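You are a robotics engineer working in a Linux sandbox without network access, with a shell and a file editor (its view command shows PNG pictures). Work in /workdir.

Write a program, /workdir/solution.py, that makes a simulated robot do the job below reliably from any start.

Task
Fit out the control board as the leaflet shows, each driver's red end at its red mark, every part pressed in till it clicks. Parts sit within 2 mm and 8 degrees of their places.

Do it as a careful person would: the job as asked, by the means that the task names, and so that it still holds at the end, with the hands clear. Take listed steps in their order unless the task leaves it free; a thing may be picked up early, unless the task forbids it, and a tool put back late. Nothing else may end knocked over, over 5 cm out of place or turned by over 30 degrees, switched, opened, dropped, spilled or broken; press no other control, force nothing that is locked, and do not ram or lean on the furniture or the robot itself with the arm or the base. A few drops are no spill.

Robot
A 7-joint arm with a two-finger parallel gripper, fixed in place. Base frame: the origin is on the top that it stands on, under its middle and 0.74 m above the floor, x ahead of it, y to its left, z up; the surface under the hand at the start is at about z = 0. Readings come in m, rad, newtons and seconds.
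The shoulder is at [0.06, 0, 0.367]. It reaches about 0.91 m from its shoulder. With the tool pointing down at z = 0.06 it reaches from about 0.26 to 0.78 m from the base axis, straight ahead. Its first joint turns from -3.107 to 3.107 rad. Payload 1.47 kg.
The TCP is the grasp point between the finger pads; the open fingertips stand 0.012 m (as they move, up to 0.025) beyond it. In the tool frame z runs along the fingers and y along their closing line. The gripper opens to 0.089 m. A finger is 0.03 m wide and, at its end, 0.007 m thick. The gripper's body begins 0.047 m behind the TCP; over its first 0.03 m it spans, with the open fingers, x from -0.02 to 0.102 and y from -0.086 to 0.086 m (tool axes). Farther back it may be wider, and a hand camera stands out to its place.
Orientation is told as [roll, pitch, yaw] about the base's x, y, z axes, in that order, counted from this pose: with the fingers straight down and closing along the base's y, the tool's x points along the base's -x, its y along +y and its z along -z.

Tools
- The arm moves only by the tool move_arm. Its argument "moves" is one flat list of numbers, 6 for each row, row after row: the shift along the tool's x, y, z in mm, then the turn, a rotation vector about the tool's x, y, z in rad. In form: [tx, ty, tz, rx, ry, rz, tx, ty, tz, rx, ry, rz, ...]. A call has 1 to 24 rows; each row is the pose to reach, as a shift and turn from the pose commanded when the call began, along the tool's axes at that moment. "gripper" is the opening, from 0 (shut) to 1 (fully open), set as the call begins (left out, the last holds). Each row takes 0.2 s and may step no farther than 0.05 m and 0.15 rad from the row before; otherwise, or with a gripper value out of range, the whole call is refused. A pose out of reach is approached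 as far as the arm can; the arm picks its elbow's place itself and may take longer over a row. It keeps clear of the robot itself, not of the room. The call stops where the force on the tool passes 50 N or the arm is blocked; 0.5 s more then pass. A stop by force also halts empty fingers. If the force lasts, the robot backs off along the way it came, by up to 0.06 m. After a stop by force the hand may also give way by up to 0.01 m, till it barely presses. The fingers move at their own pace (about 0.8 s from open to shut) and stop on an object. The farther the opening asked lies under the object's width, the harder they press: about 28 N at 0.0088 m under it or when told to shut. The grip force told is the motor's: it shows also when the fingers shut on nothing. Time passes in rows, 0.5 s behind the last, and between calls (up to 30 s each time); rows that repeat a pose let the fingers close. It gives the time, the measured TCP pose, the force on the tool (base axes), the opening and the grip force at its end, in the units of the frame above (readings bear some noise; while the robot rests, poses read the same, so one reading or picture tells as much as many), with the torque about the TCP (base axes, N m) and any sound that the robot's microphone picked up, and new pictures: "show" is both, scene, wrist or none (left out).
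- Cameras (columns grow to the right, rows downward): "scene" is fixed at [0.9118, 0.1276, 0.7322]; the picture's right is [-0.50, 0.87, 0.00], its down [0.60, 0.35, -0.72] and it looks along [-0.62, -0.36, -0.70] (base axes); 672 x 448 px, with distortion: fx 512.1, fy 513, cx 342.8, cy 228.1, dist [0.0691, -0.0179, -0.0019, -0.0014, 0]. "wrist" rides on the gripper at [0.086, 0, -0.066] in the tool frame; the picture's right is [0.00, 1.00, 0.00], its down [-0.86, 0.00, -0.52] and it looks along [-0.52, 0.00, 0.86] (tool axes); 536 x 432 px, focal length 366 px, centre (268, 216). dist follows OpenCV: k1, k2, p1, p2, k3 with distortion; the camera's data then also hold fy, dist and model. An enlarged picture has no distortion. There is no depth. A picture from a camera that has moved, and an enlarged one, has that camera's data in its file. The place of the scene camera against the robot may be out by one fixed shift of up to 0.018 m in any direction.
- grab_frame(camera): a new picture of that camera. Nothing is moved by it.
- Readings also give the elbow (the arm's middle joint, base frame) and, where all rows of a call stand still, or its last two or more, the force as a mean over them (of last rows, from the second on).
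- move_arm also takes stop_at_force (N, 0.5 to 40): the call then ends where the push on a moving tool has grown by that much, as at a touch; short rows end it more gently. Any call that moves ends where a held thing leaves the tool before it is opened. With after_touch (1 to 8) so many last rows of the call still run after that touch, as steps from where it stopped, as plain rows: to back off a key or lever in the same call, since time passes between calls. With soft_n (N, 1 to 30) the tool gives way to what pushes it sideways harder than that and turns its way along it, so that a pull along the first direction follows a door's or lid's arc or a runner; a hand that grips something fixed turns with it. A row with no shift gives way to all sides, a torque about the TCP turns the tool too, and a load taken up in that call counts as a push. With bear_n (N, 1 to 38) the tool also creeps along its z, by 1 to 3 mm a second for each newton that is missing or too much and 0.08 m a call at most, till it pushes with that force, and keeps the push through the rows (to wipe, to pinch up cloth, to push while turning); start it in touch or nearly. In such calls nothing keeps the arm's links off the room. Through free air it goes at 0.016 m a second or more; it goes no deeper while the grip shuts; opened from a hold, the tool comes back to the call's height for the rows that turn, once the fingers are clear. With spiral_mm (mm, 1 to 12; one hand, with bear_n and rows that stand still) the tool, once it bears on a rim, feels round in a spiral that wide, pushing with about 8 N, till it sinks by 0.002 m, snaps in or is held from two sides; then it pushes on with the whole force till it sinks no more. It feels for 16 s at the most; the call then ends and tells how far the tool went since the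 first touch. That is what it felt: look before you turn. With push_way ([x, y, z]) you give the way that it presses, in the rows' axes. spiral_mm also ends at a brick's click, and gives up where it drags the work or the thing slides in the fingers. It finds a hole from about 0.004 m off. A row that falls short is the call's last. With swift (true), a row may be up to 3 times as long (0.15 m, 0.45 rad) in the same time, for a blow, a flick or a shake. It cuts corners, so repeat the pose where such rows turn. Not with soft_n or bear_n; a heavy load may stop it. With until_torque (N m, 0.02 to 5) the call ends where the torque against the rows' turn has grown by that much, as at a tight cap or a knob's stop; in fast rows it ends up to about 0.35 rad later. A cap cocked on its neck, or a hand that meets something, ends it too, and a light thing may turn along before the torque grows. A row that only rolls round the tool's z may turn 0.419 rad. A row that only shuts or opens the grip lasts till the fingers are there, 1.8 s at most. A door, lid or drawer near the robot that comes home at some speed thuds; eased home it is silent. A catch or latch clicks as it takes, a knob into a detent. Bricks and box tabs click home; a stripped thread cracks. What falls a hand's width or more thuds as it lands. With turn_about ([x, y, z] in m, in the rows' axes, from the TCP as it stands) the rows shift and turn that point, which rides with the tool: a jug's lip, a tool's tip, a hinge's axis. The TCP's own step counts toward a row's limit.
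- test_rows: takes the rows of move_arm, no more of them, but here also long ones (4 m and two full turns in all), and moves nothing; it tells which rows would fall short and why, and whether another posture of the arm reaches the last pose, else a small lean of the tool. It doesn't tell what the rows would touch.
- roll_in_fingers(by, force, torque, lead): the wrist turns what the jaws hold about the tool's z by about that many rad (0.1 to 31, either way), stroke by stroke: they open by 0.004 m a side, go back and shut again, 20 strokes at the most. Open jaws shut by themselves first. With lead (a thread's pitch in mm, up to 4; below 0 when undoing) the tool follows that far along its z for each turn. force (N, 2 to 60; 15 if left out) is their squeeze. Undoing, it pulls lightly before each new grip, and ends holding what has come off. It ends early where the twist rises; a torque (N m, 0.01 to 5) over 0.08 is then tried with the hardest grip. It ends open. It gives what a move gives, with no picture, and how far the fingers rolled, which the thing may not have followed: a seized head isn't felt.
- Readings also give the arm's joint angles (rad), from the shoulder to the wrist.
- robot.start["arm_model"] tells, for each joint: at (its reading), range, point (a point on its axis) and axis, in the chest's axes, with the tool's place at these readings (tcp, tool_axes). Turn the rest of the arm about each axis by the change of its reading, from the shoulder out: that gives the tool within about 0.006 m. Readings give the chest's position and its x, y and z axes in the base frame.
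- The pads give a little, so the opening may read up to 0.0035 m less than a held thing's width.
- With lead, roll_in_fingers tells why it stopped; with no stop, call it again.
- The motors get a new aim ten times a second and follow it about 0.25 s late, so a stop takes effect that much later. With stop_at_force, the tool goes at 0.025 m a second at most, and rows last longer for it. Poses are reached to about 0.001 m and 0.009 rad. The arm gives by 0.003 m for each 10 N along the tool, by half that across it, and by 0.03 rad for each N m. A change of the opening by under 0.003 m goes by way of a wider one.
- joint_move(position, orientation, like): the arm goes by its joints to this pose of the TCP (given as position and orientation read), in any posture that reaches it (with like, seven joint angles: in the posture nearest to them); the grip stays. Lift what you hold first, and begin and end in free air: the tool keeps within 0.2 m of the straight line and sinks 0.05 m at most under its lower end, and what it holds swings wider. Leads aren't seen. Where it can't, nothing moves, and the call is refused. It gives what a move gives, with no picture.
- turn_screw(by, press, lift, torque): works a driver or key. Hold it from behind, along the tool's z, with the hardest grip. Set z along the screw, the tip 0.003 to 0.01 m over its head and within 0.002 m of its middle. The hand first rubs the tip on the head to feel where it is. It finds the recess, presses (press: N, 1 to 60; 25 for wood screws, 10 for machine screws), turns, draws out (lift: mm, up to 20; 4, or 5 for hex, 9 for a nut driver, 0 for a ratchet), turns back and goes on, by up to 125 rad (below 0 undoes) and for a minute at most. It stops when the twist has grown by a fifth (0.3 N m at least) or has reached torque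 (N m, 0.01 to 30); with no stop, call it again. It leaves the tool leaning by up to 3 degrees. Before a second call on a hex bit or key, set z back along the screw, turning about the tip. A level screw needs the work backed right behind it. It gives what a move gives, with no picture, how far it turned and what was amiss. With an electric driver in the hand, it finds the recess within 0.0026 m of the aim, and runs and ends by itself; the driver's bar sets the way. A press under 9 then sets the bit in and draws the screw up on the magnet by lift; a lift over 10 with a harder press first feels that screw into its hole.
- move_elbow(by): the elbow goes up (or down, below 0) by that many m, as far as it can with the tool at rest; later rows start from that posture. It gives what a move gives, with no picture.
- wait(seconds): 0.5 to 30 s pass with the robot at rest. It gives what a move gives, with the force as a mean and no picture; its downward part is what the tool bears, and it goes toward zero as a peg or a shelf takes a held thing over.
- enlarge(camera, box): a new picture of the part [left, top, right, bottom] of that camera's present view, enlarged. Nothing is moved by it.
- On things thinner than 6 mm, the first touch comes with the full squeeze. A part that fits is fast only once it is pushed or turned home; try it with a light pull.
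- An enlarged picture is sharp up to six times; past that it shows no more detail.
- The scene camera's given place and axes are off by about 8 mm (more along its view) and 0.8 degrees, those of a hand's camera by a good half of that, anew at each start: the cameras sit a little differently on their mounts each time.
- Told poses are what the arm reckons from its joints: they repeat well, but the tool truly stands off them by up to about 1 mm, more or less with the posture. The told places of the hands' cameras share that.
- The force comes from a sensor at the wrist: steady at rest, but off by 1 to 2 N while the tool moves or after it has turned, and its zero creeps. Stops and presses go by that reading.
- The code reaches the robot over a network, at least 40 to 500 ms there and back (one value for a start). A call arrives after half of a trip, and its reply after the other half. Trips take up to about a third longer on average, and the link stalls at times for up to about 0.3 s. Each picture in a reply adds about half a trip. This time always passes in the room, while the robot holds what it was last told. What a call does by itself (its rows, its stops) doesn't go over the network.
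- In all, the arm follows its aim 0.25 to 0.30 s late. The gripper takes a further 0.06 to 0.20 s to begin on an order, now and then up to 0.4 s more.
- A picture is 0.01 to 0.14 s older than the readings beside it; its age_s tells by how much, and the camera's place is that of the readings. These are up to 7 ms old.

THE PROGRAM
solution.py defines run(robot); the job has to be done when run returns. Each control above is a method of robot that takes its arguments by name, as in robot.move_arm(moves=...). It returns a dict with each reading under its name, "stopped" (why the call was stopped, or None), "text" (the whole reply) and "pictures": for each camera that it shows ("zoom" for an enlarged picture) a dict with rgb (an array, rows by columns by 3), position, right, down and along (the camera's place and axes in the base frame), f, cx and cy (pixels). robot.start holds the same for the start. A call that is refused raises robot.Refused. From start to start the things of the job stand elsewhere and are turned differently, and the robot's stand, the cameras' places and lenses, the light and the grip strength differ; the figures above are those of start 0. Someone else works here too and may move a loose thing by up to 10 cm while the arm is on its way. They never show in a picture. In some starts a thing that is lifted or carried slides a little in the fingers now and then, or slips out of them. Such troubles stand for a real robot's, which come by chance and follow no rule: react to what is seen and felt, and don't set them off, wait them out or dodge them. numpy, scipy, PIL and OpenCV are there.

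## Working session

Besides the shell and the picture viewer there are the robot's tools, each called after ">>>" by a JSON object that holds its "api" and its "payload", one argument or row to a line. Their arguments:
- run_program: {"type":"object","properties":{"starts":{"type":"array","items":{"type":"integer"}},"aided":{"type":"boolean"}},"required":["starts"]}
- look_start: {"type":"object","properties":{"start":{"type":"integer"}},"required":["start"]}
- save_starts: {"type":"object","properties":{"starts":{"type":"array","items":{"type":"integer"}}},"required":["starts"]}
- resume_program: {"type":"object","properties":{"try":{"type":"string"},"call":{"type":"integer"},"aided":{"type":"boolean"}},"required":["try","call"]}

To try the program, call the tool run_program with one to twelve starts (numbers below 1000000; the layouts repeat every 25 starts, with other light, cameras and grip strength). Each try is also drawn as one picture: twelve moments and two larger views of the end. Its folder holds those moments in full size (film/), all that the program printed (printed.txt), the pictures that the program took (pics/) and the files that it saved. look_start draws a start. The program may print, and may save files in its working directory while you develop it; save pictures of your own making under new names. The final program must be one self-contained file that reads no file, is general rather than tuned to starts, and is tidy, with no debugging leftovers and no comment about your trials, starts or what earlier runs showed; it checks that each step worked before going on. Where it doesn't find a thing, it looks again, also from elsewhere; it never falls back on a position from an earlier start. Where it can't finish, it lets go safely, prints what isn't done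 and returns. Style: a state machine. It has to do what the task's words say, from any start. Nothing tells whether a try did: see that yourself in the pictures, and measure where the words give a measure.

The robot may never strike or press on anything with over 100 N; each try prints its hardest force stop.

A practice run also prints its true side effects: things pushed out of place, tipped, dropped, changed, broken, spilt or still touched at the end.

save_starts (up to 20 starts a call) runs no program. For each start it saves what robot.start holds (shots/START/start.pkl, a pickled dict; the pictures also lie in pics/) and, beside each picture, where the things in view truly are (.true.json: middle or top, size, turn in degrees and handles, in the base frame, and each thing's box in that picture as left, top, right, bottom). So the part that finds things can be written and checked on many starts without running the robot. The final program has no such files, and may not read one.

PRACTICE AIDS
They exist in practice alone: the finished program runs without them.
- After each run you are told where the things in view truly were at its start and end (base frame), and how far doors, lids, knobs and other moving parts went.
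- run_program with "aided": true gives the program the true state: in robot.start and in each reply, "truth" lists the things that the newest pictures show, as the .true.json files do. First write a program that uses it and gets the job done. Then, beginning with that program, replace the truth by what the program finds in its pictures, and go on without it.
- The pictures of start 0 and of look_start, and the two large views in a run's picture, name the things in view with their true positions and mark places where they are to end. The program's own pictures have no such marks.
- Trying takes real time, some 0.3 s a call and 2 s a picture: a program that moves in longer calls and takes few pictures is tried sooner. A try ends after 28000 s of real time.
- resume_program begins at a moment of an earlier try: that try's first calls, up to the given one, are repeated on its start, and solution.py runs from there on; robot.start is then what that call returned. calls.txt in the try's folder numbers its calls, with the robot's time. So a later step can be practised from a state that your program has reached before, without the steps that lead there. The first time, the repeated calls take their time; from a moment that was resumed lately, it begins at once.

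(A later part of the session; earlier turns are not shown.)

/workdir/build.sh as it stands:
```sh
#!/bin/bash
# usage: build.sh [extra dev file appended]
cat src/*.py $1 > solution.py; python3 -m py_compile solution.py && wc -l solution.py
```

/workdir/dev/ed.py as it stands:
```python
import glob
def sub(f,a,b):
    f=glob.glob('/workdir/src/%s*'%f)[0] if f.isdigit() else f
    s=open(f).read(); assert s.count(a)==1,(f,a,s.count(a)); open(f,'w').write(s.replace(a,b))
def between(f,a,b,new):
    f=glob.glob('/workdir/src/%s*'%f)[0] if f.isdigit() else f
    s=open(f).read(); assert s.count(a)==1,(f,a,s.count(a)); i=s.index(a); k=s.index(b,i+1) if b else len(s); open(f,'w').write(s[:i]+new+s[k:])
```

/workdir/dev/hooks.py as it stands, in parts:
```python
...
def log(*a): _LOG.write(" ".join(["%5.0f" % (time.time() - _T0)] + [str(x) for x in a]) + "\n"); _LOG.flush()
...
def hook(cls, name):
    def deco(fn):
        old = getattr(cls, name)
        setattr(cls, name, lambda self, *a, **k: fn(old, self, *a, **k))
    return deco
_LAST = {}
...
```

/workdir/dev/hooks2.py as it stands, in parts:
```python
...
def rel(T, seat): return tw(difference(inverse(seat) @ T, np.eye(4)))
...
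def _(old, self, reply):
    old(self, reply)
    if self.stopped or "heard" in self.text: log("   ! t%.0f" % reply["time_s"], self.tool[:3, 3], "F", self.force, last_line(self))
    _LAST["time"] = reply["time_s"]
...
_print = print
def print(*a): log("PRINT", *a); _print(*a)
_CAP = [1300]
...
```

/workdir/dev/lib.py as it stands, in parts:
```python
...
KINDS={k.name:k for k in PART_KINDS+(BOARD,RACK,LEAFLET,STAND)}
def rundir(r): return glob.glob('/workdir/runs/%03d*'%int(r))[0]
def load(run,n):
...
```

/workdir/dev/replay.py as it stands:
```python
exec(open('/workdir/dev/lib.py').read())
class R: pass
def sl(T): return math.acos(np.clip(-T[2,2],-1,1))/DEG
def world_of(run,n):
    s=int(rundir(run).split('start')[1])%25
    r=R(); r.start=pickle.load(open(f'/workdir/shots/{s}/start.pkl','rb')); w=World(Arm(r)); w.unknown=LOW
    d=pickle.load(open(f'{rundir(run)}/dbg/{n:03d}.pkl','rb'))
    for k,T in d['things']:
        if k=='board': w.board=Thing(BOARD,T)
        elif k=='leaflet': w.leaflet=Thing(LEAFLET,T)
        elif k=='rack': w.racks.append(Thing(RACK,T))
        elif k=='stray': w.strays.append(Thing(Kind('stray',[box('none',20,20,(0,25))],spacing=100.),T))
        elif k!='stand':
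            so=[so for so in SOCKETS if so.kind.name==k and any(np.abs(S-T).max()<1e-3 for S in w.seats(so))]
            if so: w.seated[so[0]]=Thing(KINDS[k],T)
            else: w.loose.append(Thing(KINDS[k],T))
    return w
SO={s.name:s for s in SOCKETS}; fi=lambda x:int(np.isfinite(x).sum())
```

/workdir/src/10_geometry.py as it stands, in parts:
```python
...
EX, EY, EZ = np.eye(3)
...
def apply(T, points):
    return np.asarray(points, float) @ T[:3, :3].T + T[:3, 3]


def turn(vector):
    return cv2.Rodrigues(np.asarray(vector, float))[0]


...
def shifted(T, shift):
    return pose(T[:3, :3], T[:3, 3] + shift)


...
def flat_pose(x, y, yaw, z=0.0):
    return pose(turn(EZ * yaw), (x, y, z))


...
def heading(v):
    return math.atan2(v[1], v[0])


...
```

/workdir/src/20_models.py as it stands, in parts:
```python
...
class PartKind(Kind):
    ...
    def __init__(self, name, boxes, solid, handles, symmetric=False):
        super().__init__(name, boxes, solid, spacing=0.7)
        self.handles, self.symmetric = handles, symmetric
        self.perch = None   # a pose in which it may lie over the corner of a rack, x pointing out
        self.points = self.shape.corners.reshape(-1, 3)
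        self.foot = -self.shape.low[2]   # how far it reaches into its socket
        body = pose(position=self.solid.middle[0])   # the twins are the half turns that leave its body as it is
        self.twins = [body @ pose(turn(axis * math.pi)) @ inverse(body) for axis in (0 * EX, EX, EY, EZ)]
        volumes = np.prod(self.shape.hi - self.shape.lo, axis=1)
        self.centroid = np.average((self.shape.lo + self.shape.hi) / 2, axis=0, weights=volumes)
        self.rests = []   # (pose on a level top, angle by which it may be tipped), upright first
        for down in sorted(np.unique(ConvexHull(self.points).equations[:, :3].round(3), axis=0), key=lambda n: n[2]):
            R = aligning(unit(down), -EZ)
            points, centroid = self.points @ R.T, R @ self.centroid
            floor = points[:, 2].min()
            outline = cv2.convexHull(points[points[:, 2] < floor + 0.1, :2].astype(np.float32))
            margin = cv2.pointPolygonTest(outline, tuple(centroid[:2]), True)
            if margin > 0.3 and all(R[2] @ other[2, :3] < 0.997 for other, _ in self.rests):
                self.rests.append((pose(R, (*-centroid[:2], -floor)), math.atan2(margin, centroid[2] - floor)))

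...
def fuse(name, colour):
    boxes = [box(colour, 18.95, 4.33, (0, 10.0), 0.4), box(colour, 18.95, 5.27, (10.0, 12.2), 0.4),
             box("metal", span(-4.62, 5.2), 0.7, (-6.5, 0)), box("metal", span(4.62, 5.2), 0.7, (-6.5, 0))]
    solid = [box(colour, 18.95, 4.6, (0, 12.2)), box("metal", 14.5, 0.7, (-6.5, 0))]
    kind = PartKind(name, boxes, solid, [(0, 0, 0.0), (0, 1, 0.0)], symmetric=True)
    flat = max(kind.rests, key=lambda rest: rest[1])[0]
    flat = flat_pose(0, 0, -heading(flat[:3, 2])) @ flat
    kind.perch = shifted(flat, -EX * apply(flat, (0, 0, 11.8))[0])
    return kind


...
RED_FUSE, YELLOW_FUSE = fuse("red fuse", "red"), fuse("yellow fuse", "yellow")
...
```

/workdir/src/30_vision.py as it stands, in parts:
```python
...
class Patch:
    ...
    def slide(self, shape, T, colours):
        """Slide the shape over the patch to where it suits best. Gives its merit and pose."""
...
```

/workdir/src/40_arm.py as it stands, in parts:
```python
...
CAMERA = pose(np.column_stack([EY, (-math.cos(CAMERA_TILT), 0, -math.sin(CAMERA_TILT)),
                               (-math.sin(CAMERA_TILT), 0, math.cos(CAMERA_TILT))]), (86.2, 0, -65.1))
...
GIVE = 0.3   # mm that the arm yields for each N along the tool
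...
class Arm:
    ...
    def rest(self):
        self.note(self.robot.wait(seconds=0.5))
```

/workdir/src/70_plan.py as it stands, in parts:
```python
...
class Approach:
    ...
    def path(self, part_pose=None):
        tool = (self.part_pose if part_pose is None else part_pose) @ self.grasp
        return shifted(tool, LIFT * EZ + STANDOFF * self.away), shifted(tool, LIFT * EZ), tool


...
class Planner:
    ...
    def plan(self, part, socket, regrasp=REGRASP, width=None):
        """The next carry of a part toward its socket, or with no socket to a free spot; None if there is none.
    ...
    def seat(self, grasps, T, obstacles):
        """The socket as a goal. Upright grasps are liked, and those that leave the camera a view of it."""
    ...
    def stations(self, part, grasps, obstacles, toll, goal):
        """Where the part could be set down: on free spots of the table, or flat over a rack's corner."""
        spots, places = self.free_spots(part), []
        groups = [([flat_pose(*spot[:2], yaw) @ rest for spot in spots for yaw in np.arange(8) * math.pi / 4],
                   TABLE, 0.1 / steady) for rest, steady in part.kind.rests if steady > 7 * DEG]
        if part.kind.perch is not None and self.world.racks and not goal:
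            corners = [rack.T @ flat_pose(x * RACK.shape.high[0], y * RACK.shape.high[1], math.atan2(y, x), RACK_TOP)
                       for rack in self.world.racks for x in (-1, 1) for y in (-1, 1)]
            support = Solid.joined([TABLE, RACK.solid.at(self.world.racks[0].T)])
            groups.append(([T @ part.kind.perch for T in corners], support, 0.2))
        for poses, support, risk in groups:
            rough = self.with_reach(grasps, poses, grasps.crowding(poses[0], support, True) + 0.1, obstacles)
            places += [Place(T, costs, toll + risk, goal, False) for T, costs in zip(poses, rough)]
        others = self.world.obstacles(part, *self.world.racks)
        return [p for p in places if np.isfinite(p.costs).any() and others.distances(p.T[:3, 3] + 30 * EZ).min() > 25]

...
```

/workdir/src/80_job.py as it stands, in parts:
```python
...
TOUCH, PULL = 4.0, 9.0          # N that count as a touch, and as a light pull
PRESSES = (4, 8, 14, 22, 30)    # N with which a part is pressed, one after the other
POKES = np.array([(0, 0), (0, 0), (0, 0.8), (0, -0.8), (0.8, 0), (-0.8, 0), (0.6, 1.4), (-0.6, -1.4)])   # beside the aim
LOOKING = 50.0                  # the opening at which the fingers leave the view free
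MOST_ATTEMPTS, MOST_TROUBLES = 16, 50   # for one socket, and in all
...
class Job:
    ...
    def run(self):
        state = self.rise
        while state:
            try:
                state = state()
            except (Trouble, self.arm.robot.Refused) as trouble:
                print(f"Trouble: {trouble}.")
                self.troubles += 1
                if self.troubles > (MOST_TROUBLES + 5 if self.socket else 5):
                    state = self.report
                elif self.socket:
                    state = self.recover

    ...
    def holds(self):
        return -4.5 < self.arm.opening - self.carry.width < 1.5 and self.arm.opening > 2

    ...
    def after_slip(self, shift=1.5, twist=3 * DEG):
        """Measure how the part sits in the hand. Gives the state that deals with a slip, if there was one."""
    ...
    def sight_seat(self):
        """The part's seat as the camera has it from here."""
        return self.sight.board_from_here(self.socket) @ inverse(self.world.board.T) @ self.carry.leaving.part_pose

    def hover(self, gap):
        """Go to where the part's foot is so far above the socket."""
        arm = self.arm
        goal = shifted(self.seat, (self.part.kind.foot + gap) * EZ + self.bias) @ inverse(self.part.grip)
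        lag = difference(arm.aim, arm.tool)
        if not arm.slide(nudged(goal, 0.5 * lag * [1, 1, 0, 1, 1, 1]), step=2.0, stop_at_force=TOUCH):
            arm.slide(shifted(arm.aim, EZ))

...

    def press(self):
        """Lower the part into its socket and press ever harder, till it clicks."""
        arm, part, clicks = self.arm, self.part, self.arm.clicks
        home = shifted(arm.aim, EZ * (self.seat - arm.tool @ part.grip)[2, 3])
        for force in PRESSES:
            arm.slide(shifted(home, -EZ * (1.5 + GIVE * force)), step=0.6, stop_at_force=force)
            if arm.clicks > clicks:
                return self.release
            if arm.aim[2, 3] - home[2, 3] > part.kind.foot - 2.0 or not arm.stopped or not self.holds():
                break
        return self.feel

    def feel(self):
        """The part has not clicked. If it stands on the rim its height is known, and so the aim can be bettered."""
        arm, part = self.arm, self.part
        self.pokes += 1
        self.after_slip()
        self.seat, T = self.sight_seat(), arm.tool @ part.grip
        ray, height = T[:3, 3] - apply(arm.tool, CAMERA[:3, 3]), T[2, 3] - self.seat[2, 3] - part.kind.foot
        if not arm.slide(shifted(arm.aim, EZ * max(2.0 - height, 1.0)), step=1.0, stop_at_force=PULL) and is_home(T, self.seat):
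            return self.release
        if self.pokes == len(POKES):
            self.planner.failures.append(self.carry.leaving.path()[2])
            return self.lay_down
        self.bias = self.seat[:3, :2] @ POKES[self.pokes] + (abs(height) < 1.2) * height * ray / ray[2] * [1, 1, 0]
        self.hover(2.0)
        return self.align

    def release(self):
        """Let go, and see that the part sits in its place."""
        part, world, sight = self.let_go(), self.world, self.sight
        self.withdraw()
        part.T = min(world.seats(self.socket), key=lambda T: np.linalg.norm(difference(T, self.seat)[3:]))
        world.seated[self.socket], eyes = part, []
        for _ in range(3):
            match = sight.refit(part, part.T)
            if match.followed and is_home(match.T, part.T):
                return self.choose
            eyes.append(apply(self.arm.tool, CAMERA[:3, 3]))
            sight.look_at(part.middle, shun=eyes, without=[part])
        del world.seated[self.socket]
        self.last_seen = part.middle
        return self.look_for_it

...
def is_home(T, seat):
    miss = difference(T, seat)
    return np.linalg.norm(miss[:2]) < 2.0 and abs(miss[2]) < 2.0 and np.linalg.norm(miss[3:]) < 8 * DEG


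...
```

```bash
cd /workdir; export OMP_NUM_THREADS=1 OPENBLAS_NUM_THREADS=1; cp -r src dev/src_ctx4; cat > tmp/e.py <<'E'
exec(open('/workdir/dev/ed.py').read())
sub('20',"        self.perch = None   # a pose in which it may lie over the corner of a rack, x pointing out","        self.perches = []   # poses in which it may lie over the corner of a rack, x pointing out")
between('20',"    flat = max(kind.rests","    return kind","""    for flat, _ in sorted(kind.rests, key=lambda rest: rest[1])[-2:]:
        flat = flat_pose(0, 0, -heading(flat[:3, 2])) @ flat
        kind.perches.append(shifted(flat, -EX * apply(flat, (0, 0, 11.8))[0]))
""")
sub('70',"if part.kind.perch is not None and self.world.racks and not goal:","if self.world.racks and not goal:")
sub('70',"groups.append(([T @ part.kind.perch for T in corners], support, 0.2))","groups += [([T @ perch for T in corners], support, 0.2) for perch in part.kind.perches]")
between('80',"PRESSES =","LOOKING =","""PRESSES = (4, 7, 11, 15, 19, 24, 30)   # N with which a part is pressed, one after the other
# Where a part is tried beside its seat as seen: along the camera's line of sight, and across it.
POKES = np.array([(0, 0), (0, 0), (0.8, 0), (-0.8, 0), (0, 0.8), (0, -0.8), (1.6, 0), (-1.6, 0)])
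""")
between('80',"    def press(self):","    def release(self):",'''    def press(self):
        """Lower the part into its socket and press ever harder as long as it yields, till it clicks."""
        arm, part, clicks = self.arm, self.part, self.arm.clicks
        home = shifted(arm.aim, EZ * (self.seat - arm.tool @ part.grip)[2, 3])

        def push(force):
            arm.slide(shifted(home, -EZ * (1.5 + GIVE * force)), step=0.6, stop_at_force=force)

        for force in PRESSES:
            push(force)
            if arm.clicks > clicks:
                push(PULL)
                return self.release
            sunk = part.kind.foot - (arm.aim - home)[2, 3] + 0.3 * min(self.pokes, 3)
            if (force > TOUCH and sunk < 0.12 * force - 0.4) or not arm.stopped or not self.holds():
                break
        return self.feel

    def feel(self):
        """The part has not clicked. If it stands on the rim its height is known, and so the aim can be bettered."""
        arm, part = self.arm, self.part
        self.pokes += 1
        self.after_slip()
        self.seat, T = self.sight_seat(), arm.tool @ part.grip
        ray, height = T[:3, 3] - apply(arm.tool, CAMERA[:3, 3]), T[2, 3] - self.seat[2, 3] - part.kind.foot
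        if not arm.slide(shifted(arm.aim, EZ * max(2.0 - height, 1.0)), step=1.0, stop_at_force=PULL) and is_home(T, self.seat):
            return self.release
        if self.pokes == len(POKES):
            self.planner.failures.append(self.carry.leaving.path()[2])
            return self.lay_down
        self.bias = turn(EZ * heading(ray))[:, :2] @ POKES[self.pokes]
        if self.pokes == 1 and abs(height) < 1.2:
            self.bias = 0.7 * height * ray / ray[2] * [1, 1, 0]
        self.hover(2.0)
        return self.align

''')
sub('80',"except (Trouble, self.arm.robot.Refused) as trouble:","except (Trouble, self.arm.robot.Refused, ValueError, cv2.error) as trouble:")
E
python3 tmp/e.py; python3 - <<'E'
s=open('/workdir/dev/hooks2.py').read()
s=s.replace('def print(*a): log("PRINT", *a); _print(*a)','''import sys, traceback
def print(*a):
    log("PRINT", *a); _print(*a)
    if sys.exc_info()[0] not in (None, Trouble): log("EXC", traceback.format_exc()); _print("EXC", traceback.format_exc()[-600:])''')
s+='''
@hook(Arm, "slide")
def _(old, self, *a, **k):
    r = old(self, *a, **k); job = _LAST.get("job")
    if job and _LAST["state"] == "press": log("   PRESS", k["stop_at_force"], "at", rel(self.tool @ job.part.grip, job.seat), "w %.1f" % self.opening)
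    return r
'''
s=s.replace('if self.stopped or "heard" in self.text:','if self.stopped and _LAST.get("state") != "press" or "heard" in self.text:')
open('/workdir/dev/hooks2.py','w').write(s)
E
cat dev/lg.sh; ./build.sh "dev/hooks.py dev/hooks2.py"; sed -i 's/p.kind.perch\[2,:3\]/0/' tmp/t.py; cat > tmp/t.py <<'E'
exec(open('/workdir/dev/replay.py').read())
for n in (52,56,60):
    w=world_of(16,n); P=Planner(w); p=[x for x in w.loose if x.kind is RED_FUSE][0]; t=time.time(); print(P.plan(p,SO['10 A']),time.time()-t)
E
python3 tmp/t.py
```

```text
#!/bin/bash
f=$(ls -d /workdir/runs/$1*)/log.txt
if [ -n "$3" ]; then grep -v "footprints\|boardfit\|leaffit" $f | awk -v a=$2 -v b=$3 '$1>=a && $1<=b' | cut -c1-200
else grep "SEATED\|PRINT\|GIVE_UP\|SEARCH\|RECOVER\|REPLAN\|RAKE\|LAY_DOWN\|LOOK_FOR\|FEEL\|PUSH\|None\|BAD\|calib\|thud" $f | cut -c1-170; fi
2248 solution.py
<__main__.Carry object at 0x7f0285e38050> 2.573469877243042
<__main__.Carry object at 0x7f0286623c50> 2.035200834274292
<__main__.Carry object at 0x7f0285ea9090> 1.6753149032592773
```

>>> {"api": "run_program", "payload": {
  "starts": [1,15]
}}

```text
start 1: the program ran to its end; ended at 788 s after 544 calls; force stops 0; side effects: none; picture: runs/017_start1/film.png
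truly, at the start (base frame, m): extruder driver middle [0.161, 0.275, 0.012], turned -88.0 degrees; axis driver middle [0.347, 0.219, 0.012], turned -26.0 degrees; extruder driver middle [0.287, 0.325, 0.012], turned -148.0 degrees; axis driver middle [0.224, 0.296, 0.02], turned -46.0 degrees; firmware stick middle [0.26, 0.258, 0.027], turned -46.0 degrees; narrow terminal plug middle [0.294, -0.093, 0.01], turned -119.0 degrees; wide terminal plug middle [0.34, -0.067, 0.01], turned 80.0 degrees; narrow terminal plug middle [0.633, -0.072, 0.01], turned -16.0 degrees; blade fuse middle [0.648, -0.122, 0.002], turned -155.0 degrees; bed relay middle [0.449, 0.042, 0.012], turned -94.0 degrees; blade fuse middle [0.572, 0.058, 0.002], turned 65.0 degrees; control board leaflet middle [0.477, 0.329, 0.133], turned -43.0 degrees; module rack middle [0.224, 0.296, 0.008], turned -46.0 degrees; module rack middle [0.11, 0.216, 0.008], turned -45.0 degrees
truly, at the end (base frame, m): axis driver middle [0.33, 0.09, 0.025], turned -45.0 degrees; extruder driver middle [0.371, 0.049, 0.025], turned -45.0 degrees; axis driver middle [0.289, 0.131, 0.025], turned -46.0 degrees; extruder driver middle [0.351, 0.069, 0.025], turned -45.0 degrees; axis driver middle [0.31, 0.11, 0.025], turned -45.0 degrees; firmware stick middle [0.345, 0.022, 0.036], turned -46.0 degrees; narrow terminal plug middle [0.274, 0.056, 0.024], turned -45.0 degrees; wide terminal plug middle [0.246, 0.084, 0.024], turned -46.0 degrees; narrow terminal plug middle [0.297, 0.033, 0.024], turned -45.0 degrees; blade fuse middle [0.29, 0.083, 0.024], turned -45.0 degrees; bed relay middle [0.325, 0.007, 0.025], turned -46.0 degrees; blade fuse middle [0.266, 0.107, 0.024], turned -45.0 degrees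; module rack middle [0.527, -0.046, 0.008], turned -45.0 degrees; module rack middle [0.456, -0.131, 0.008], turned -45.0 degrees; control board leaflet middle [0.477, 0.329, 0.133], turned -43.0 degrees
Trouble: the part is no longer between the fingers.
All parts are fitted.

start 15: the program ran to its end; ended at 1163 s after 884 calls; force stops 0; side effects: none; picture: runs/017_start15/film.png
truly, at the start (base frame, m): axis driver middle [0.36, 0.157, 0.012], turned -63.0 degrees; extruder driver middle [0.319, -0.104, 0.012], turned 59.0 degrees; axis driver middle [0.361, -0.03, 0.012], turned 60.0 degrees; axis driver middle [0.378, 0.021, 0.012], turned 148.0 degrees; firmware stick middle [0.491, 0.026, 0.027], turned -50.0 degrees; narrow terminal plug middle [0.312, -0.248, 0.01], turned 57.0 degrees; wide terminal plug middle [0.568, -0.1, 0.008], turned -179.0 degrees; narrow terminal plug middle [0.48, -0.269, 0.008], turned -154.0 degrees; blade fuse middle [0.408, -0.245, 0.002], turned 80.0 degrees; bed relay middle [0.565, -0.143, 0.015], turned -129.0 degrees; blade fuse middle [0.726, -0.464, 0.002], turned 1.0 degrees; module rack middle [0.597, -0.343, 0.008], turned -45.0 degrees; module rack middle [0.668, -0.258, 0.008], turned -45.0 degrees; control board leaflet middle [0.678, 0.059, 0.133], turned -42.0 degrees; module rack middle [0.458, 0.066, 0.008], turned -50.0 degrees; module rack middle [0.251, 0.003, 0.008], turned -45.0 degrees
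truly, at the end (base frame, m): axis driver middle [0.472, -0.122, 0.025], turned -45.0 degrees; extruder driver middle [0.492, -0.143, 0.025], turned -45.0 degrees; axis driver middle [0.431, -0.081, 0.025], turned -45.0 degrees; extruder driver middle [0.513, -0.163, 0.025], turned -45.0 degrees; axis driver middle [0.451, -0.102, 0.025], turned -45.0 degrees; firmware stick middle [0.487, -0.19, 0.036], turned -45.0 degrees; narrow terminal plug middle [0.415, -0.156, 0.024], turned -45.0 degrees; wide terminal plug middle [0.388, -0.128, 0.024], turned -45.0 degrees; narrow terminal plug middle [0.439, -0.179, 0.024], turned -45.0 degrees; blade fuse middle [0.432, -0.129, 0.024], turned -45.0 degrees; bed relay middle [0.467, -0.205, 0.025], turned -44.0 degrees; blade fuse middle [0.408, -0.105, 0.024], turned 135.0 degrees; module rack middle [0.597, -0.343, 0.008], turned -45.0 degrees; module rack middle [0.668, -0.258, 0.008], turned -45.0 degrees; control board leaflet middle [0.678, 0.059, 0.133], turned -42.0 degrees
Trouble: the part is no longer between the fingers.
All parts are fitted.
```

```bash
cd /workdir; ls runs/017_start1 runs/017_start1/film; for s in 1 15; do echo; dev/lg.sh 017_start$s/ 2>/dev/null || true; done; tail -3 runs/017_start1/printed.txt; tail -2 runs/017_start15/log.txt
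```

```text
runs/017_start1:
calls.txt
dbg
film
film.png
log.txt
pics
printed.txt
solution.py

runs/017_start1/film:
00_0s.png
01_32s.png
02_72s.png
03_102s.png
04_147s.png
05_185s.png
06_261s.png
07_323s.png
08_451s.png
09_557s.png
10_724s.png
11_788s.png

/workdir/runs/017_start1/log.txt:   18 calib True (310.5 70.5 -0.3) yaw -45.2 tilt 0.1 [-5.65  2.41  3.44 -1.69 -3.69  6.37]
/workdir/runs/017_start1/log.txt:  102 SEATED X pokes 0 carries 1 [0.04 -0.22 0.53 | 0.6 0.2 -0.5] True
/workdir/runs/017_start1/log.txt:  132 SEATED Y pokes 0 carries 1 [0.43 -0.04 0.89 | -0.1 0.4 0.1] True
/workdir/runs/017_start1/log.txt:  162 SEATED Z pokes 0 carries 1 [0.46 0.03 1.07 | -0.1 0.3 0.1] True
/workdir/runs/017_start1/log.txt:  175 PRINT Trouble: the part is no longer between the fingers.
/workdir/runs/017_start1/log.txt:  175 == RECOVER E0 t256
/workdir/runs/017_start1/log.txt:  205 SEATED E0 pokes 0 carries 1 [0.30 0.02 0.62 | 0.1 0.5 0.3] True
/workdir/runs/017_start1/log.txt:  234 SEATED E1 pokes 0 carries 1 [-0.00 0.08 0.24 | 0.1 0.0 0.2] True
/workdir/runs/017_start1/log.txt:  268 == REPLAN 20 A t411
/workdir/runs/017_start1/log.txt:  293 SEATED 20 A pokes 0 carries 2 [-0.39 -0.27 0.17 | -0.0 -0.6 -0.2] True
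/workdir/runs/017_start1/log.txt:  348 SEATED 10 A pokes 0 carries 2 [-0.23 0.49 0.61 | 1.2 0.2 0.1] True
/workdir/runs/017_start1/log.txt:  378 SEATED HOT END pokes 0 carries 1 [0.01 0.10 0.10 | 0.6 0.1 -0.2] True
/workdir/runs/017_start1/log.txt:  406 SEATED FAN pokes 0 carries 1 [0.35 0.11 0.56 | -0.0 -0.2 -0.2] True
/workdir/runs/017_start1/log.txt:  436 SEATED 24 V IN pokes 0 carries 1 [0.48 -0.00 0.33 | -0.0 -0.4 -0.6] True
/workdir/runs/017_start1/log.txt:  462 SEATED RELAY pokes 0 carries 1 [0.81 0.08 1.86 | 0.9 0.3 -0.7] True
/workdir/runs/017_start1/log.txt:  491 SEATED USB pokes 0 carries 1 [0.30 0.14 1.34 | 0.6 -0.4 -0.6] True
/workdir/runs/017_start1/log.txt:  491 PRINT All parts are fitted.

/workdir/runs/017_start15/log.txt:   15 calib True (453.3 -141.2 0.0) yaw -45.0 tilt 0.1 [ 0.91 -1.41  1.98 -6.38  4.62 -7.58]
/workdir/runs/017_start15/log.txt:   86 == REPLAN X t108
/workdir/runs/017_start15/log.txt:   98 SEATED X pokes 0 carries 1 [-0.08 -0.48 0.91 | 0.2 -0.0 -0.3] True
/workdir/runs/017_start15/log.txt:  126 SEATED Y pokes 0 carries 1 [0.57 -0.02 1.12 | -0.2 0.2 0.1] True
/workdir/runs/017_start15/log.txt:  156 SEATED Z pokes 0 carries 1 [-0.29 0.13 1.16 | -0.3 -0.3 -0.1] True
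/workdir/runs/017_start15/log.txt:  167 PRINT Trouble: the part is no longer between the fingers.
/workdir/runs/017_start15/log.txt:  167 == RECOVER E0 t232
/workdir/runs/017_start15/log.txt:  202 SEATED E0 pokes 0 carries 1 [-0.19 0.05 0.82 | 0.0 -0.5 -0.0] True
/workdir/runs/017_start15/log.txt:  226 SEATED E1 pokes 0 carries 1 [-0.38 0.03 0.65 | -0.2 0.1 -0.4] True
/workdir/runs/017_start15/log.txt:  275 == FEEL 20 A t412
/workdir/runs/017_start15/log.txt:  294 SEATED 20 A pokes 1 carries 2 [-0.76 -0.27 0.08 | 0.2 -0.0 -0.1] True
/workdir/runs/017_start15/log.txt:  298   plan red fuse None 0.7s
/workdir/runs/017_start15/log.txt:  298 == RAKE 10 A t441
/workdir/runs/017_start15/log.txt:  317   plan red fuse None 0.7s
/workdir/runs/017_start15/log.txt:  317 == RAKE 10 A t475
/workdir/runs/017_start15/log.txt:  409 SEATED 10 A pokes 0 carries 3 [-0.67 0.14 -0.30 | 0.7 0.0 -0.2] True
/workdir/runs/017_start15/log.txt:  422 == REPLAN HOT END t651
/workdir/runs/017_start15/log.txt:  441 SEATED HOT END pokes 0 carries 1 [-0.06 -0.36 0.49 | -0.1 -0.2 0.1] True
/workdir/runs/017_start15/log.txt:  492 SEATED FAN pokes 0 carries 2 [-0.29 -0.01 0.66 | -0.4 0.1 0.4] True
/workdir/runs/017_start15/log.txt:  547 SEATED 24 V IN pokes 0 carries 2 [0.36 -0.06 0.29 | -0.0 -0.4 0.1] True
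/workdir/runs/017_start15/log.txt:  563 == REPLAN RELAY t898
/workdir/runs/017_start15/log.txt:  592 == FEEL RELAY t945
/workdir/runs/017_start15/log.txt:  603 == FEEL RELAY t961
/workdir/runs/017_start15/log.txt:  612 == FEEL RELAY t973
/workdir/runs/017_start15/log.txt:  624 == FEEL RELAY t990
/workdir/runs/017_start15/log.txt:  635 == FEEL RELAY t1004
/workdir/runs/017_start15/log.txt:  637   grip #261 q 0.74 s 0.60 BAD change [0.00 0.00 0.00 | 0.0 0.0 0.0] w 12.7 OFF [-0.22 0.72 8.39 | 0.1 -0.1 0.1]
/workdir/runs/017_start15/log.txt:  643 == FEEL RELAY t1013
/workdir/runs/017_start15/log.txt:  652 == FEEL RELAY t1025
/workdir/runs/017_start15/log.txt:  663 == FEEL RELAY t1040
/workdir/runs/017_start15/log.txt:  666 == LAY_DOWN RELAY t1043
/workdir/runs/017_start15/log.txt:  675 == LOOK_FOR_IT RELAY t1064
/workdir/runs/017_start15/log.txt:  689 == REPLAN RELAY t1089
/workdir/runs/017_start15/log.txt:  706 SEATED RELAY pokes 0 carries 3 [1.54 0.03 1.85 | -1.0 -0.5 1.0] True
/workdir/runs/017_start15/log.txt:  734 SEATED USB pokes 0 carries 1 [0.06 0.16 0.90 | -0.4 -0.4 0.6] True
/workdir/runs/017_start15/log.txt:  734 PRINT All parts are fitted.
Trouble: the part is no longer between the fingers.
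All parts are fitted.
  734 == FINISH USB t1161
  734 PRINT All parts are fitted.
```

View /workdir/runs/017_start15/film.png

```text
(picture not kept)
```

```bash
cd /workdir; cat > dev/lg.sh <<'E'
#!/bin/bash
# lg.sh RUN[_startS] [t0 t1]
for d in $(ls -d /workdir/runs/$1 /workdir/runs/$1_start* 2>/dev/null); do f=$d/log.txt; echo "#### $(basename $d)"
if [ -n "$3" ]; then grep -v "footprints\|boardfit\|leaffit" $f | awk -v a=$2 -v b=$3 '$1>=a && $1<=b' | cut -c1-170
else grep "SEATED\|PRINT\|GIVE_UP\|SEARCH\|RECOVER\|REPLAN\|RAKE\|LAY_DOWN\|LOOK_FOR\|FEEL\|PUSH\|None\|BAD\|calib\|thud\|EXC" $f | grep -v "${SKIP:-zzzz}" | cut -c1-150; fi; done
E
dev/lg.sh 017_start15 575 706 | grep -v "board here\|== ALIGN\|== PRESS"; dev/lg.sh 017_start1 448 462
```

```text
#### 017_start15
  575   plan relay w12.9 slant 0>0 final True to [ 468. -205.   19.] grip [ 0.   0.  29.9] 0.6s
  575 == REACH RELAY t916
  576   refit #224 q 0.82 s 0.83 [0.28 0.13 -0.08 | 1.9 -0.2 -0.3]
  578   refit #225 q 0.79 s 0.77 [0.00 -0.12 0.28 | -0.4 0.3 0.1]
  579    fingers 0.0 -> 12.7 F [ 0.2 -0.2  0.2]
  580 == BRING RELAY t930
  581   grip #226 q 0.74 s 0.67  change [-0.17 0.37 0.05 | 0.0 -0.3 0.3] w 12.7 
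  582   grip #227 q 0.84 s 0.81  change [0.08 -0.18 -0.16 | -0.2 -0.7 0.6] w 12.7 
  586   grip #230 q 0.76 s 0.61  change [0.92 -0.15 -0.36 | 1.1 3.1 0.8] w 12.7 OFF [-1.55 0.23 8.97 | -1.2 3.3 -0.7]
  587    ! t938 [ 465.8 -204.8   55.4] F [-2.3  1.4 -0.1] stopped in row 1: force
  587   grip #231 q 0.78 s 0.69  change [0.04 -0.14 -0.01 | 0.6 0.4 0.5] w 12.7 OFF [-1.64 -0.83 8.37 | -1.0 1.5 -0.7]
  588   grip #232 q 0.78 s 0.67  change [0.04 -0.05 -0.03 | 0.2 0.1 0.1] w 12.7 OFF [-1.62 -0.87 8.41 | -0.5 0.7 -0.4]
  589   grip #233 q 0.78 s 0.67  change [-0.01 -0.03 0.01 | 0.1 -0.0 0.0] w 12.7 OFF [-1.67 -1.05 8.41 | -0.0 0.7 -0.0]
  591    PRESS 4 at [-2.06 -1.24 6.40 | -0.4 0.6 -0.1] w 12.7
  592    PRESS 7 at [-2.06 -1.24 6.40 | -0.4 0.6 -0.1] w 12.7
  592 == FEEL RELAY t945
  593   grip #234 q 0.79 s 0.66  change [-0.01 0.03 0.01 | -0.1 -0.0 0.0] w 12.7 OFF [-2.08 -1.25 6.43 | -0.3 0.6 -0.2]
  595    ! t949 [ 464.7 -204.5   55.6] F [-1.2  0.3  0.6] stopped in row 1: force
  597   grip #237 q 0.80 s 0.68  change [0.16 -0.00 -0.12 | 0.0 0.2 -0.0] w 12.7 OFF [-2.24 -1.04 9.30 | -0.2 0.6 -0.3]
  597    ! t952 [ 464.6 -204.5   55.8] F [-0.1 -0.1 -0.1] stopped in row 2: force
  598   grip #238 q 0.77 s 0.62  change [0.04 -0.02 -0.01 | 0.1 -0.1 0.0] w 12.7 OFF [-2.27 -0.47 9.61 | -0.0 0.3 -0.0]
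  599    ! t954 [ 466.2 -205.    57.1] F [-0.4  0.1 -0.5] stopped in row 2: force
  600   grip #239 q 0.78 s 0.62  change [-0.04 -0.00 0.04 | -0.0 -0.0 -0.0] w 12.7 OFF [-0.53 -0.84 10.69 | -0.0 0.2 0.1]
  600    ! t956 [ 465.1 -203.9   56.3] F [-1.3  0.5  0.4] stopped in row 2: force
  601   grip #240 q 0.78 s 0.64  change [0.01 -0.01 0.01 | 0.0 0.0 0.0] w 12.7 OFF [-1.95 -0.39 9.49 | -0.2 0.0 0.2]
  603    PRESS 4 at [-2.13 0.44 7.12 | 0.2 0.1 0.3] w 12.7
  603    PRESS 7 at [-2.13 0.58 7.12 | 0.2 0.1 0.3] w 12.7
  603 == FEEL RELAY t961
  604   grip #241 q 0.78 s 0.64  change [-0.19 0.05 0.15 | -0.2 -0.2 -0.0] w 12.7 OFF [-1.81 0.65 7.17 | 0.4 -0.4 -0.1]
  608   grip #244 q 0.77 s 0.64  change [0.35 -0.01 -0.25 | 0.1 0.6 -0.0] w 12.7 OFF [-2.14 0.49 7.33 | -0.0 0.9 0.1]
  608    ! t967 [ 466.1 -203.2   55.3] F [-1.8  1.8 -0.5] stopped in row 1: force
  609   grip #245 q 0.78 s 0.65  change [-0.17 -0.01 0.11 | -0.0 -0.4 -0.0] w 12.7 OFF [-0.46 1.43 11.06 | -0.0 -0.2 0.0]
  610   grip #246 q 0.78 s 0.64  change [0.03 -0.00 -0.02 | 0.0 0.1 0.0] w 12.7 OFF [0.67 -0.18 9.97 | -0.1 -0.1 -0.0]
  612    PRESS 4 at [0.72 -0.24 8.29 | -0.1 -0.1 0.0] w 12.7
  612    PRESS 7 at [0.81 -0.24 8.29 | -0.1 -0.0 0.0] w 12.7
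  612 == FEEL RELAY t973
  613   grip #247 q 0.78 s 0.63  change [-0.06 0.00 0.04 | -0.0 -0.1 -0.0] w 12.7 OFF [1.05 -0.07 7.81 | -0.1 -0.1 0.0]
  616   grip #250 q 0.77 s 0.63  change [-0.03 0.01 0.03 | -0.0 -0.0 0.1] w 12.7 OFF [0.61 0.74 8.04 | 0.4 -0.6 -0.1]
  617    ! t978 [ 464.4 -204.5   55.2] F [0.  0.  0.5] stopped in row 1: force
  618   grip #251 q 0.78 s 0.66  change [0.12 0.00 -0.02 | -0.0 0.5 0.0] w 12.7 OFF [-2.05 -1.26 8.62 | 0.0 0.2 -0.1]
  619    ! t980 [ 464.3 -204.3   55.5] F [-1.1 -0.5  0.1] stopped in row 1: force
  619   grip #252 q 0.78 s 0.63  change [0.06 0.01 -0.05 | -0.0 0.1 -0.0] w 12.7 OFF [-0.58 -1.09 9.93 | 0.0 0.2 -0.1]
  620    ! t983 [ 464.4 -204.4   55.4] F [-1.9 -1.5 -0.4] stopped in row 2: force
  621   grip #253 q 0.76 s 0.61  change [0.09 0.01 -0.03 | -0.0 -0.1 -0.0] w 12.7 OFF [-0.12 -0.20 10.69 | 0.2 -0.3 -0.1]
  622    ! t985 [ 464.2 -204.6   55.3] F [-1.1 -0.3  0.7] stopped in row 1: force
  623    PRESS 4 at [-2.22 -1.13 7.48 | 0.2 -0.1 -0.0] w 12.7
  624    PRESS 7 at [-1.94 -1.25 6.58 | -0.1 0.2 -0.1] w 12.7
  624 == FEEL RELAY t990
  625   grip #254 q 0.77 s 0.64  change [-0.07 -0.00 0.06 | -0.0 0.0 0.0] w 12.7 OFF [-2.04 -1.01 6.39 | -0.0 0.2 -0.3]
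  628    ! t994 [ 464.2 -204.2   55.1] F [-1.9 -0.2 -0.1] stopped in row 2: force
  629   grip #257 q 0.77 s 0.65  change [0.20 -0.00 -0.15 | 0.0 0.2 -0.0] w 12.7 OFF [-2.27 -0.47 8.98 | -0.0 -0.3 -0.2]
  630    ! t996 [ 464.5 -204.4   55.9] F [-0.6  0.1 -0.3] stopped in row 2: force
  631   grip #258 q 0.77 s 0.62  change [-0.13 -0.00 0.09 | -0.0 -0.2 -0.1] w 12.7 OFF [-2.00 -0.41 9.65 | 0.3 -0.4 0.3]
  632    ! t999 [ 464.7 -204.6   55.5] F [-2.9  1.2 -0.3] stopped in row 2: force
  633   grip #259 q 0.75 s 0.61  change [0.03 0.03 -0.02 | -0.1 0.1 0.0] w 12.7 OFF [-0.62 -0.34 10.69 | 0.1 -0.3 0.1]
  634   grip #260 q 0.76 s 0.62  change [0.08 0.02 -0.06 | -0.0 0.1 0.0] w 12.7 OFF [-0.37 0.66 8.35 | 0.1 -0.1 0.1]
  634    PRESS 4 at [-0.59 0.59 8.54 | 0.1 -0.2 0.1] w 12.7
  635    PRESS 7 at [-0.38 0.66 8.44 | 0.1 -0.2 0.1] w 12.7
  635 == FEEL RELAY t1004
  637   grip #261 q 0.74 s 0.60 BAD change [0.00 0.00 0.00 | 0.0 0.0 0.0] w 12.7 OFF [-0.22 0.72 8.39 | 0.1 -0.1 0.1]
  640   grip #264 q 0.76 s 0.62  change [-0.05 -0.02 0.04 | 0.0 -0.1 -0.0] w 12.7 OFF [0.51 -1.54 8.13 | 0.5 -0.6 -0.5]
  641   grip #265 q 0.77 s 0.63  change [-0.01 0.02 -0.00 | -0.1 -0.0 -0.0] w 12.7 OFF [0.01 -1.05 8.24 | -0.1 -0.6 0.1]
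  642    PRESS 4 at [0.58 -1.07 8.36 | -0.1 -0.6 0.1] w 12.7
  643    PRESS 7 at [0.65 -1.00 8.36 | -0.1 -0.6 0.1] w 12.7
  643 == FEEL RELAY t1013
  644   grip #266 q 0.76 s 0.62  change [0.06 -0.01 -0.04 | 0.0 0.1 0.0] w 12.7 OFF [0.47 -0.92 8.19 | -0.2 -0.5 0.0]
  647   grip #269 q 0.75 s 0.60  change [-0.02 -0.05 0.02 | 0.2 -0.0 -0.0] w 12.7 OFF [2.03 -0.31 8.15 | 0.4 -0.5 0.0]
  648   grip #270 q 0.75 s 0.60  change [0.02 0.05 -0.01 | -0.1 0.0 0.1] w 12.7 OFF [1.92 -0.32 8.16 | 0.5 -0.4 0.0]
  649   grip #271 q 0.75 s 0.60  change [0.01 -0.04 -0.01 | 0.1 0.0 -0.0] w 12.7 OFF [1.52 -0.48 8.13 | -0.4 -0.4 0.1]
  650   grip #272 q 0.76 s 0.60  change [-0.05 0.02 0.04 | -0.1 -0.1 0.0] w 12.7 OFF [1.63 -0.54 8.20 | 0.3 -0.5 -0.2]
  651    PRESS 4 at [1.38 -0.02 8.26 | 0.2 -0.5 -0.1] w 12.7
  652    PRESS 7 at [1.52 -0.02 8.26 | 0.2 -0.5 -0.1] w 12.7
  652 == FEEL RELAY t1025
  653   grip #273 q 0.76 s 0.60  change [0.03 0.02 -0.02 | -0.1 0.1 0.0] w 12.7 OFF [1.54 -0.25 8.14 | 0.4 -0.4 -0.2]
  655    ! t1029 [ 464.2 -204.2   55.6] F [-0.4 -0.1  0.5] stopped in row 2: force
  657   grip #276 q 0.77 s 0.62  change [-0.05 -0.03 0.09 | 0.1 -0.0 -0.0] w 12.7 OFF [-2.18 -1.16 8.16 | 0.3 -0.5 -0.2]
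  658   grip #277 q 0.79 s 0.67  change [0.00 -0.00 0.01 | -0.0 0.1 -0.0] w 12.7 OFF [-2.39 -1.18 7.35 | 0.1 -0.2 -0.2]
  659   grip #278 q 0.78 s 0.66  change [0.04 -0.01 -0.04 | -0.0 0.0 -0.1] w 12.7 OFF [-2.43 -1.19 7.38 | 0.2 -0.2 -0.1]
  660   grip #279 q 0.79 s 0.67  change [0.02 -0.03 -0.01 | 0.2 0.0 0.1] w 12.7 OFF [-2.38 -1.17 7.38 | -0.0 -0.1 -0.2]
  661    PRESS 4 at [-2.24 -1.40 6.59 | -0.1 -0.2 -0.2] w 12.7
  662    PRESS 7 at [-2.37 -1.41 6.59 | 0.0 -0.0 -0.2] w 12.7
  663    PRESS 11 at [-2.26 -1.33 6.48 | -0.1 0.0 -0.1] w 12.7
  663 == FEEL RELAY t1040
  665   grip #280 q 0.77 s 0.61  change [0.07 -0.02 -0.06 | 0.1 0.2 0.0] w 13.2 OFF [-2.32 -1.23 6.23 | 0.1 0.2 0.0]
  666 == LAY_DOWN RELAY t1043
  673    ! t1060 [ 350.8 -293.1   35.7] F [0.2 0.  0.2] stopped in row 4: force
  675 == LOOK_FOR_IT RELAY t1064
  678   #282 id relay mid [ 351.3 -293.1   11.5] yaw -90 tilt 0 q 0.86 s 0.81 (free 0.86 0.82 low 0.4) rest d 322 1.7s
  678 #283 scan: loose 2 racks 7 strays 6
  678 == INSPECT RELAY t1067
  681   #284 id relay mid [ 351.4 -293.1   11.6] yaw -90 tilt 0 q 0.82 s 0.80 (free 0.83 0.84 low -0.2) rest d 172 1.6s
  682 #285 scan: loose 2 racks 7 strays 6
  682   plan relay w12.9 slant 0>0 final True to [ 468. -205.   19.] grip [ 0.   0.  29.9] 0.8s
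  682 == REACH RELAY t1071
  685   refit #286 q 0.86 s 0.82 [-0.25 -0.42 0.66 | 0.4 0.2 0.3]
  686   refit #287 q 0.72 s 0.84 [-0.10 -0.00 -1.25 | -1.2 -0.0 0.0]
  687    fingers 0.0 -> 13.2 F [-0.3  0.1  0.2]
  689 == BRING RELAY t1089
  689   grip #288 q 0.52 s 0.75  change [-0.48 -0.37 0.43 | 0.5 0.1 -0.0] w 13.2 
  689 == REPLAN RELAY t1089
  690   plan relay w12.9 slant -1>1 final True to [ 468. -205.   19.] grip [-1.   0.3 31.5] 0.4s
  690 == BRING RELAY t1089
  690   grip #289 q 0.53 s 0.76  change [-0.01 -0.08 0.01 | 0.3 -0.0 0.3] w 13.2 
  692   grip #290 q 0.48 s 0.77  change [-0.05 -0.07 0.15 | 0.2 0.1 0.7] w 12.7 
  696   grip #293 q 0.51 s 0.80  change [0.07 -0.10 -0.05 | 0.1 0.0 0.4] w 12.7 OFF [0.61 0.70 9.29 | 0.3 -0.0 -0.1]
  697   grip #294 q 0.52 s 0.82  change [0.01 -0.06 -0.01 | 0.1 -0.0 0.2] w 12.7 OFF [0.39 0.79 8.32 | 0.4 -0.0 -0.3]
  697   grip #295 q 0.53 s 0.83  change [-0.03 -0.02 0.02 | 0.0 -0.0 0.1] w 12.7 OFF [0.12 -0.05 8.03 | -0.3 -0.1 -0.5]
  698    PRESS 4 at [-0.63 -0.07 5.54 | -0.4 0.0 -0.3] w 12.7
  699    PRESS 7 at [-0.56 -0.29 4.45 | -0.4 0.0 -0.4] w 12.7
  701    PRESS 11 at [-0.56 -0.01 3.14 | -0.4 0.0 -0.4] w 12.7
  703    ! t1110 [ 468.2 -205.    50.1] F [-0.8  0.4  0.4] heard: snap stopped in row 16: force
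  703    PRESS 15 at [-0.64 -0.31 0.44 | -0.4 -0.1 -0.4] w 12.7
  704    PRESS 9.0 at [-0.71 -0.32 0.44 | -0.2 -0.1 -0.1] w 12.7
  704 == RELEASE RELAY t1112
  705   refit #296 q 0.88 s 0.82 [1.03 -1.05 1.43 | -1.0 0.2 1.0]
  706 SEATED RELAY pokes 0 carries 3 [1.54 0.03 1.85 | -1.0 -0.5 1.0] True
  706 == INSPECT USB t1115
#### 017_start1
  449   grip #183 q 0.49 s 0.78  change [0.36 0.05 -0.49 | -0.6 -0.2 -0.3] w 12.8 
  451   #184 board here [-0.18 0.19 -0.43 | 0.0 0.0 -0.0]
  452 == ALIGN RELAY t720
  453   #185 board here [0.15 0.29 -0.31 | 0.1 0.0 -0.0]
  453   grip #186 q 0.50 s 0.82  change [-0.06 0.05 0.12 | -0.2 0.2 -0.3] w 12.8 OFF [-0.04 0.31 8.97 | 0.0 -0.3 0.2]
  453 == PRESS RELAY t720
  454    PRESS 4 at [-0.27 -0.50 5.48 | 0.0 -0.1 0.2] w 12.8
  456    PRESS 7 at [-0.07 -0.36 4.18 | 0.0 -0.2 0.2] w 12.8
  457    PRESS 11 at [-0.21 -0.36 3.08 | 0.0 -0.2 0.2] w 12.8
  458    ! t732 [324.    6.3  48.5] F [-0.4  0.3  0.9] heard: snap stopped in row 13: force
  458    PRESS 15 at [-0.07 -0.53 0.38 | -0.0 -0.2 0.2] w 12.8
  459    PRESS 9.0 at [-0.07 -0.50 0.38 | 0.0 -0.2 0.2] w 12.8
  459 == RELEASE RELAY t734
  461   refit #187 q 0.85 s 0.78 [0.54 -0.39 1.32 | 1.0 -0.5 -0.7]
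  462   #188 board here [-0.09 0.13 -0.54 | 0.1 0.0 -0.0]
  462 SEATED RELAY pokes 0 carries 1 [0.81 0.08 1.86 | 0.9 0.3 -0.7] True
  462 == INSPECT USB t737
```

```bash
cd /workdir; cat dev/mo.py; sed -i "s#glob.glob('/workdir/runs/%03d\*'%int(r))\[0\]#glob.glob('/workdir/runs/'+(r if '_' in str(r) else '%03d*'%int(r)))[0]#" dev/lib.py; grep -n rundir dev/lib.py | head -2; dev/lg.sh 017_start15 547 575 | cut -c1-150
```

```text
import sys,glob,cv2,numpy as np,os
# usage: [CROP=] [SC=] mo.py run cols (numbers | pattern)...  -> tmp/a.png
run=glob.glob('runs/'+sys.argv[1]+'*')[0]; cols=int(sys.argv[2]); fs=[]
for a in sys.argv[3:]:
    if a.isdigit(): fs+=sorted(glob.glob(f'{run}/dbg/{int(a):03d}_*.jpg'))
    elif '-' in a and a.replace('-','').isdigit():
        for k in range(int(a.split('-')[0]),int(a.split('-')[1])+1): fs+=sorted(glob.glob(f'{run}/dbg/{k:03d}_*.jpg'))
    else: fs+=sorted(glob.glob(f'{run}/dbg/*{a}*.jpg'))
C=int(os.environ.get('CROP',0)); SC=float(os.environ.get('SC',1)); ims=[]
for f in fs:
    a=cv2.imread(f)[:432,:536]; im=np.zeros((432,536,3),np.uint8); im[:a.shape[0],:a.shape[1]]=a
    if C: t=im[:20,:C].copy(); im=im[216-C//2:216+C//2,268-C//2:268+C//2].copy(); im[:20]=t
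    if SC!=1: im=cv2.resize(im,None,fx=SC,fy=SC,interpolation=cv2.INTER_AREA)
    ims.append(im)
while len(ims)%cols: ims.append(np.zeros_like(ims[0]))
cv2.imwrite('tmp/a.png',np.vstack([np.hstack(ims[i:i+cols]) for i in range(0,len(ims),cols)]))
5:def rundir(r): return glob.glob('/workdir/runs/'+(r if '_' in str(r) else '%03d*'%int(r)))[0]
7:    d=pickle.load(open(f'{rundir(run)}/dbg/{n:03d}.pkl','rb')); T=d['T']
#### 017_start15
  547   #213 board here [-0.10 -0.04 0.03 | 0.3 0.5 -0.0]
  547 SEATED 24 V IN pokes 0 carries 2 [0.36 -0.06 0.29 | -0.0 -0.4 0.1] True
  547 == INSPECT RELAY t871
  550   #214 id relay mid [ 566.1 -142.7   15.3] yaw -57 tilt 90 q 0.87 s 0.81 (free 0.87 0.81 low 0.7) FREE d 167 1.7s
  550 #215 scan: loose 2 racks 7 strays 6
  552   plan relay w12.9 slant 30>60 final False to [ 351. -293.    6.] grip [-7.3  0.  34.4] 2.1s
  552 == REACH RELAY t875
  555   refit #216 q 0.62 s 0.80 [0.15 0.78 -1.05 | -1.8 -0.6 0.5]
  556   refit #217 q 0.60 s 0.87 [-0.80 -0.76 -0.31 | 0.5 -0.2 -0.4]
  557    fingers 0.0 -> 12.7 F [-0.3 -0.3  0.7]
  559 == BRING RELAY t892
  559   grip #218 q 0.61 s 0.83  change [0.30 0.53 -0.14 | -0.1 0.1 0.3] w 12.7 
  563   grip #219 q 0.77 s 0.81  change [-0.15 0.05 0.23 | 0.1 0.2 -0.1] w 12.7 
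  563 == REPLAN RELAY t898
  565   plan relay w12.9 slant -1>59 final False to [ 351. -293.    6.] grip [-8.8  0.1 35.1] 1.6s
  565 == BRING RELAY t898
  566   grip #220 q 0.77 s 0.81  change [0.01 -0.01 0.01 | -0.1 0.1 0.1] w 12.7 
  567   grip #221 q 0.77 s 0.80  change [-0.03 -0.01 0.03 | -0.0 0.0 0.0] w 12.7 
  567 == SET_DOWN RELAY t901
  569    ! t907 [ 350.2 -318.8   31. ] F [ 0.5 -0.3  0.5] stopped in row 10: force
  570 == INSPECT RELAY t910
  574   #222 id relay mid [ 350.9 -293.4   11.5] yaw -90 tilt 0 q 0.80 s 0.72 (free 0.83 0.77 low -0.7) rest d 172 1.3s
  574 #223 scan: loose 2 racks 7 strays 6
  575   plan relay w12.9 slant 0>0 final True to [ 468. -205.   19.] grip [ 0.   0.  29.9] 0.6s
  575 == REACH RELAY t916
```

```bash
cd /workdir; python3 dev/mo.py 017_start15 4 214 221 222 225 226 230 246 280 282 284 288 295
```

```text
(no output)
```

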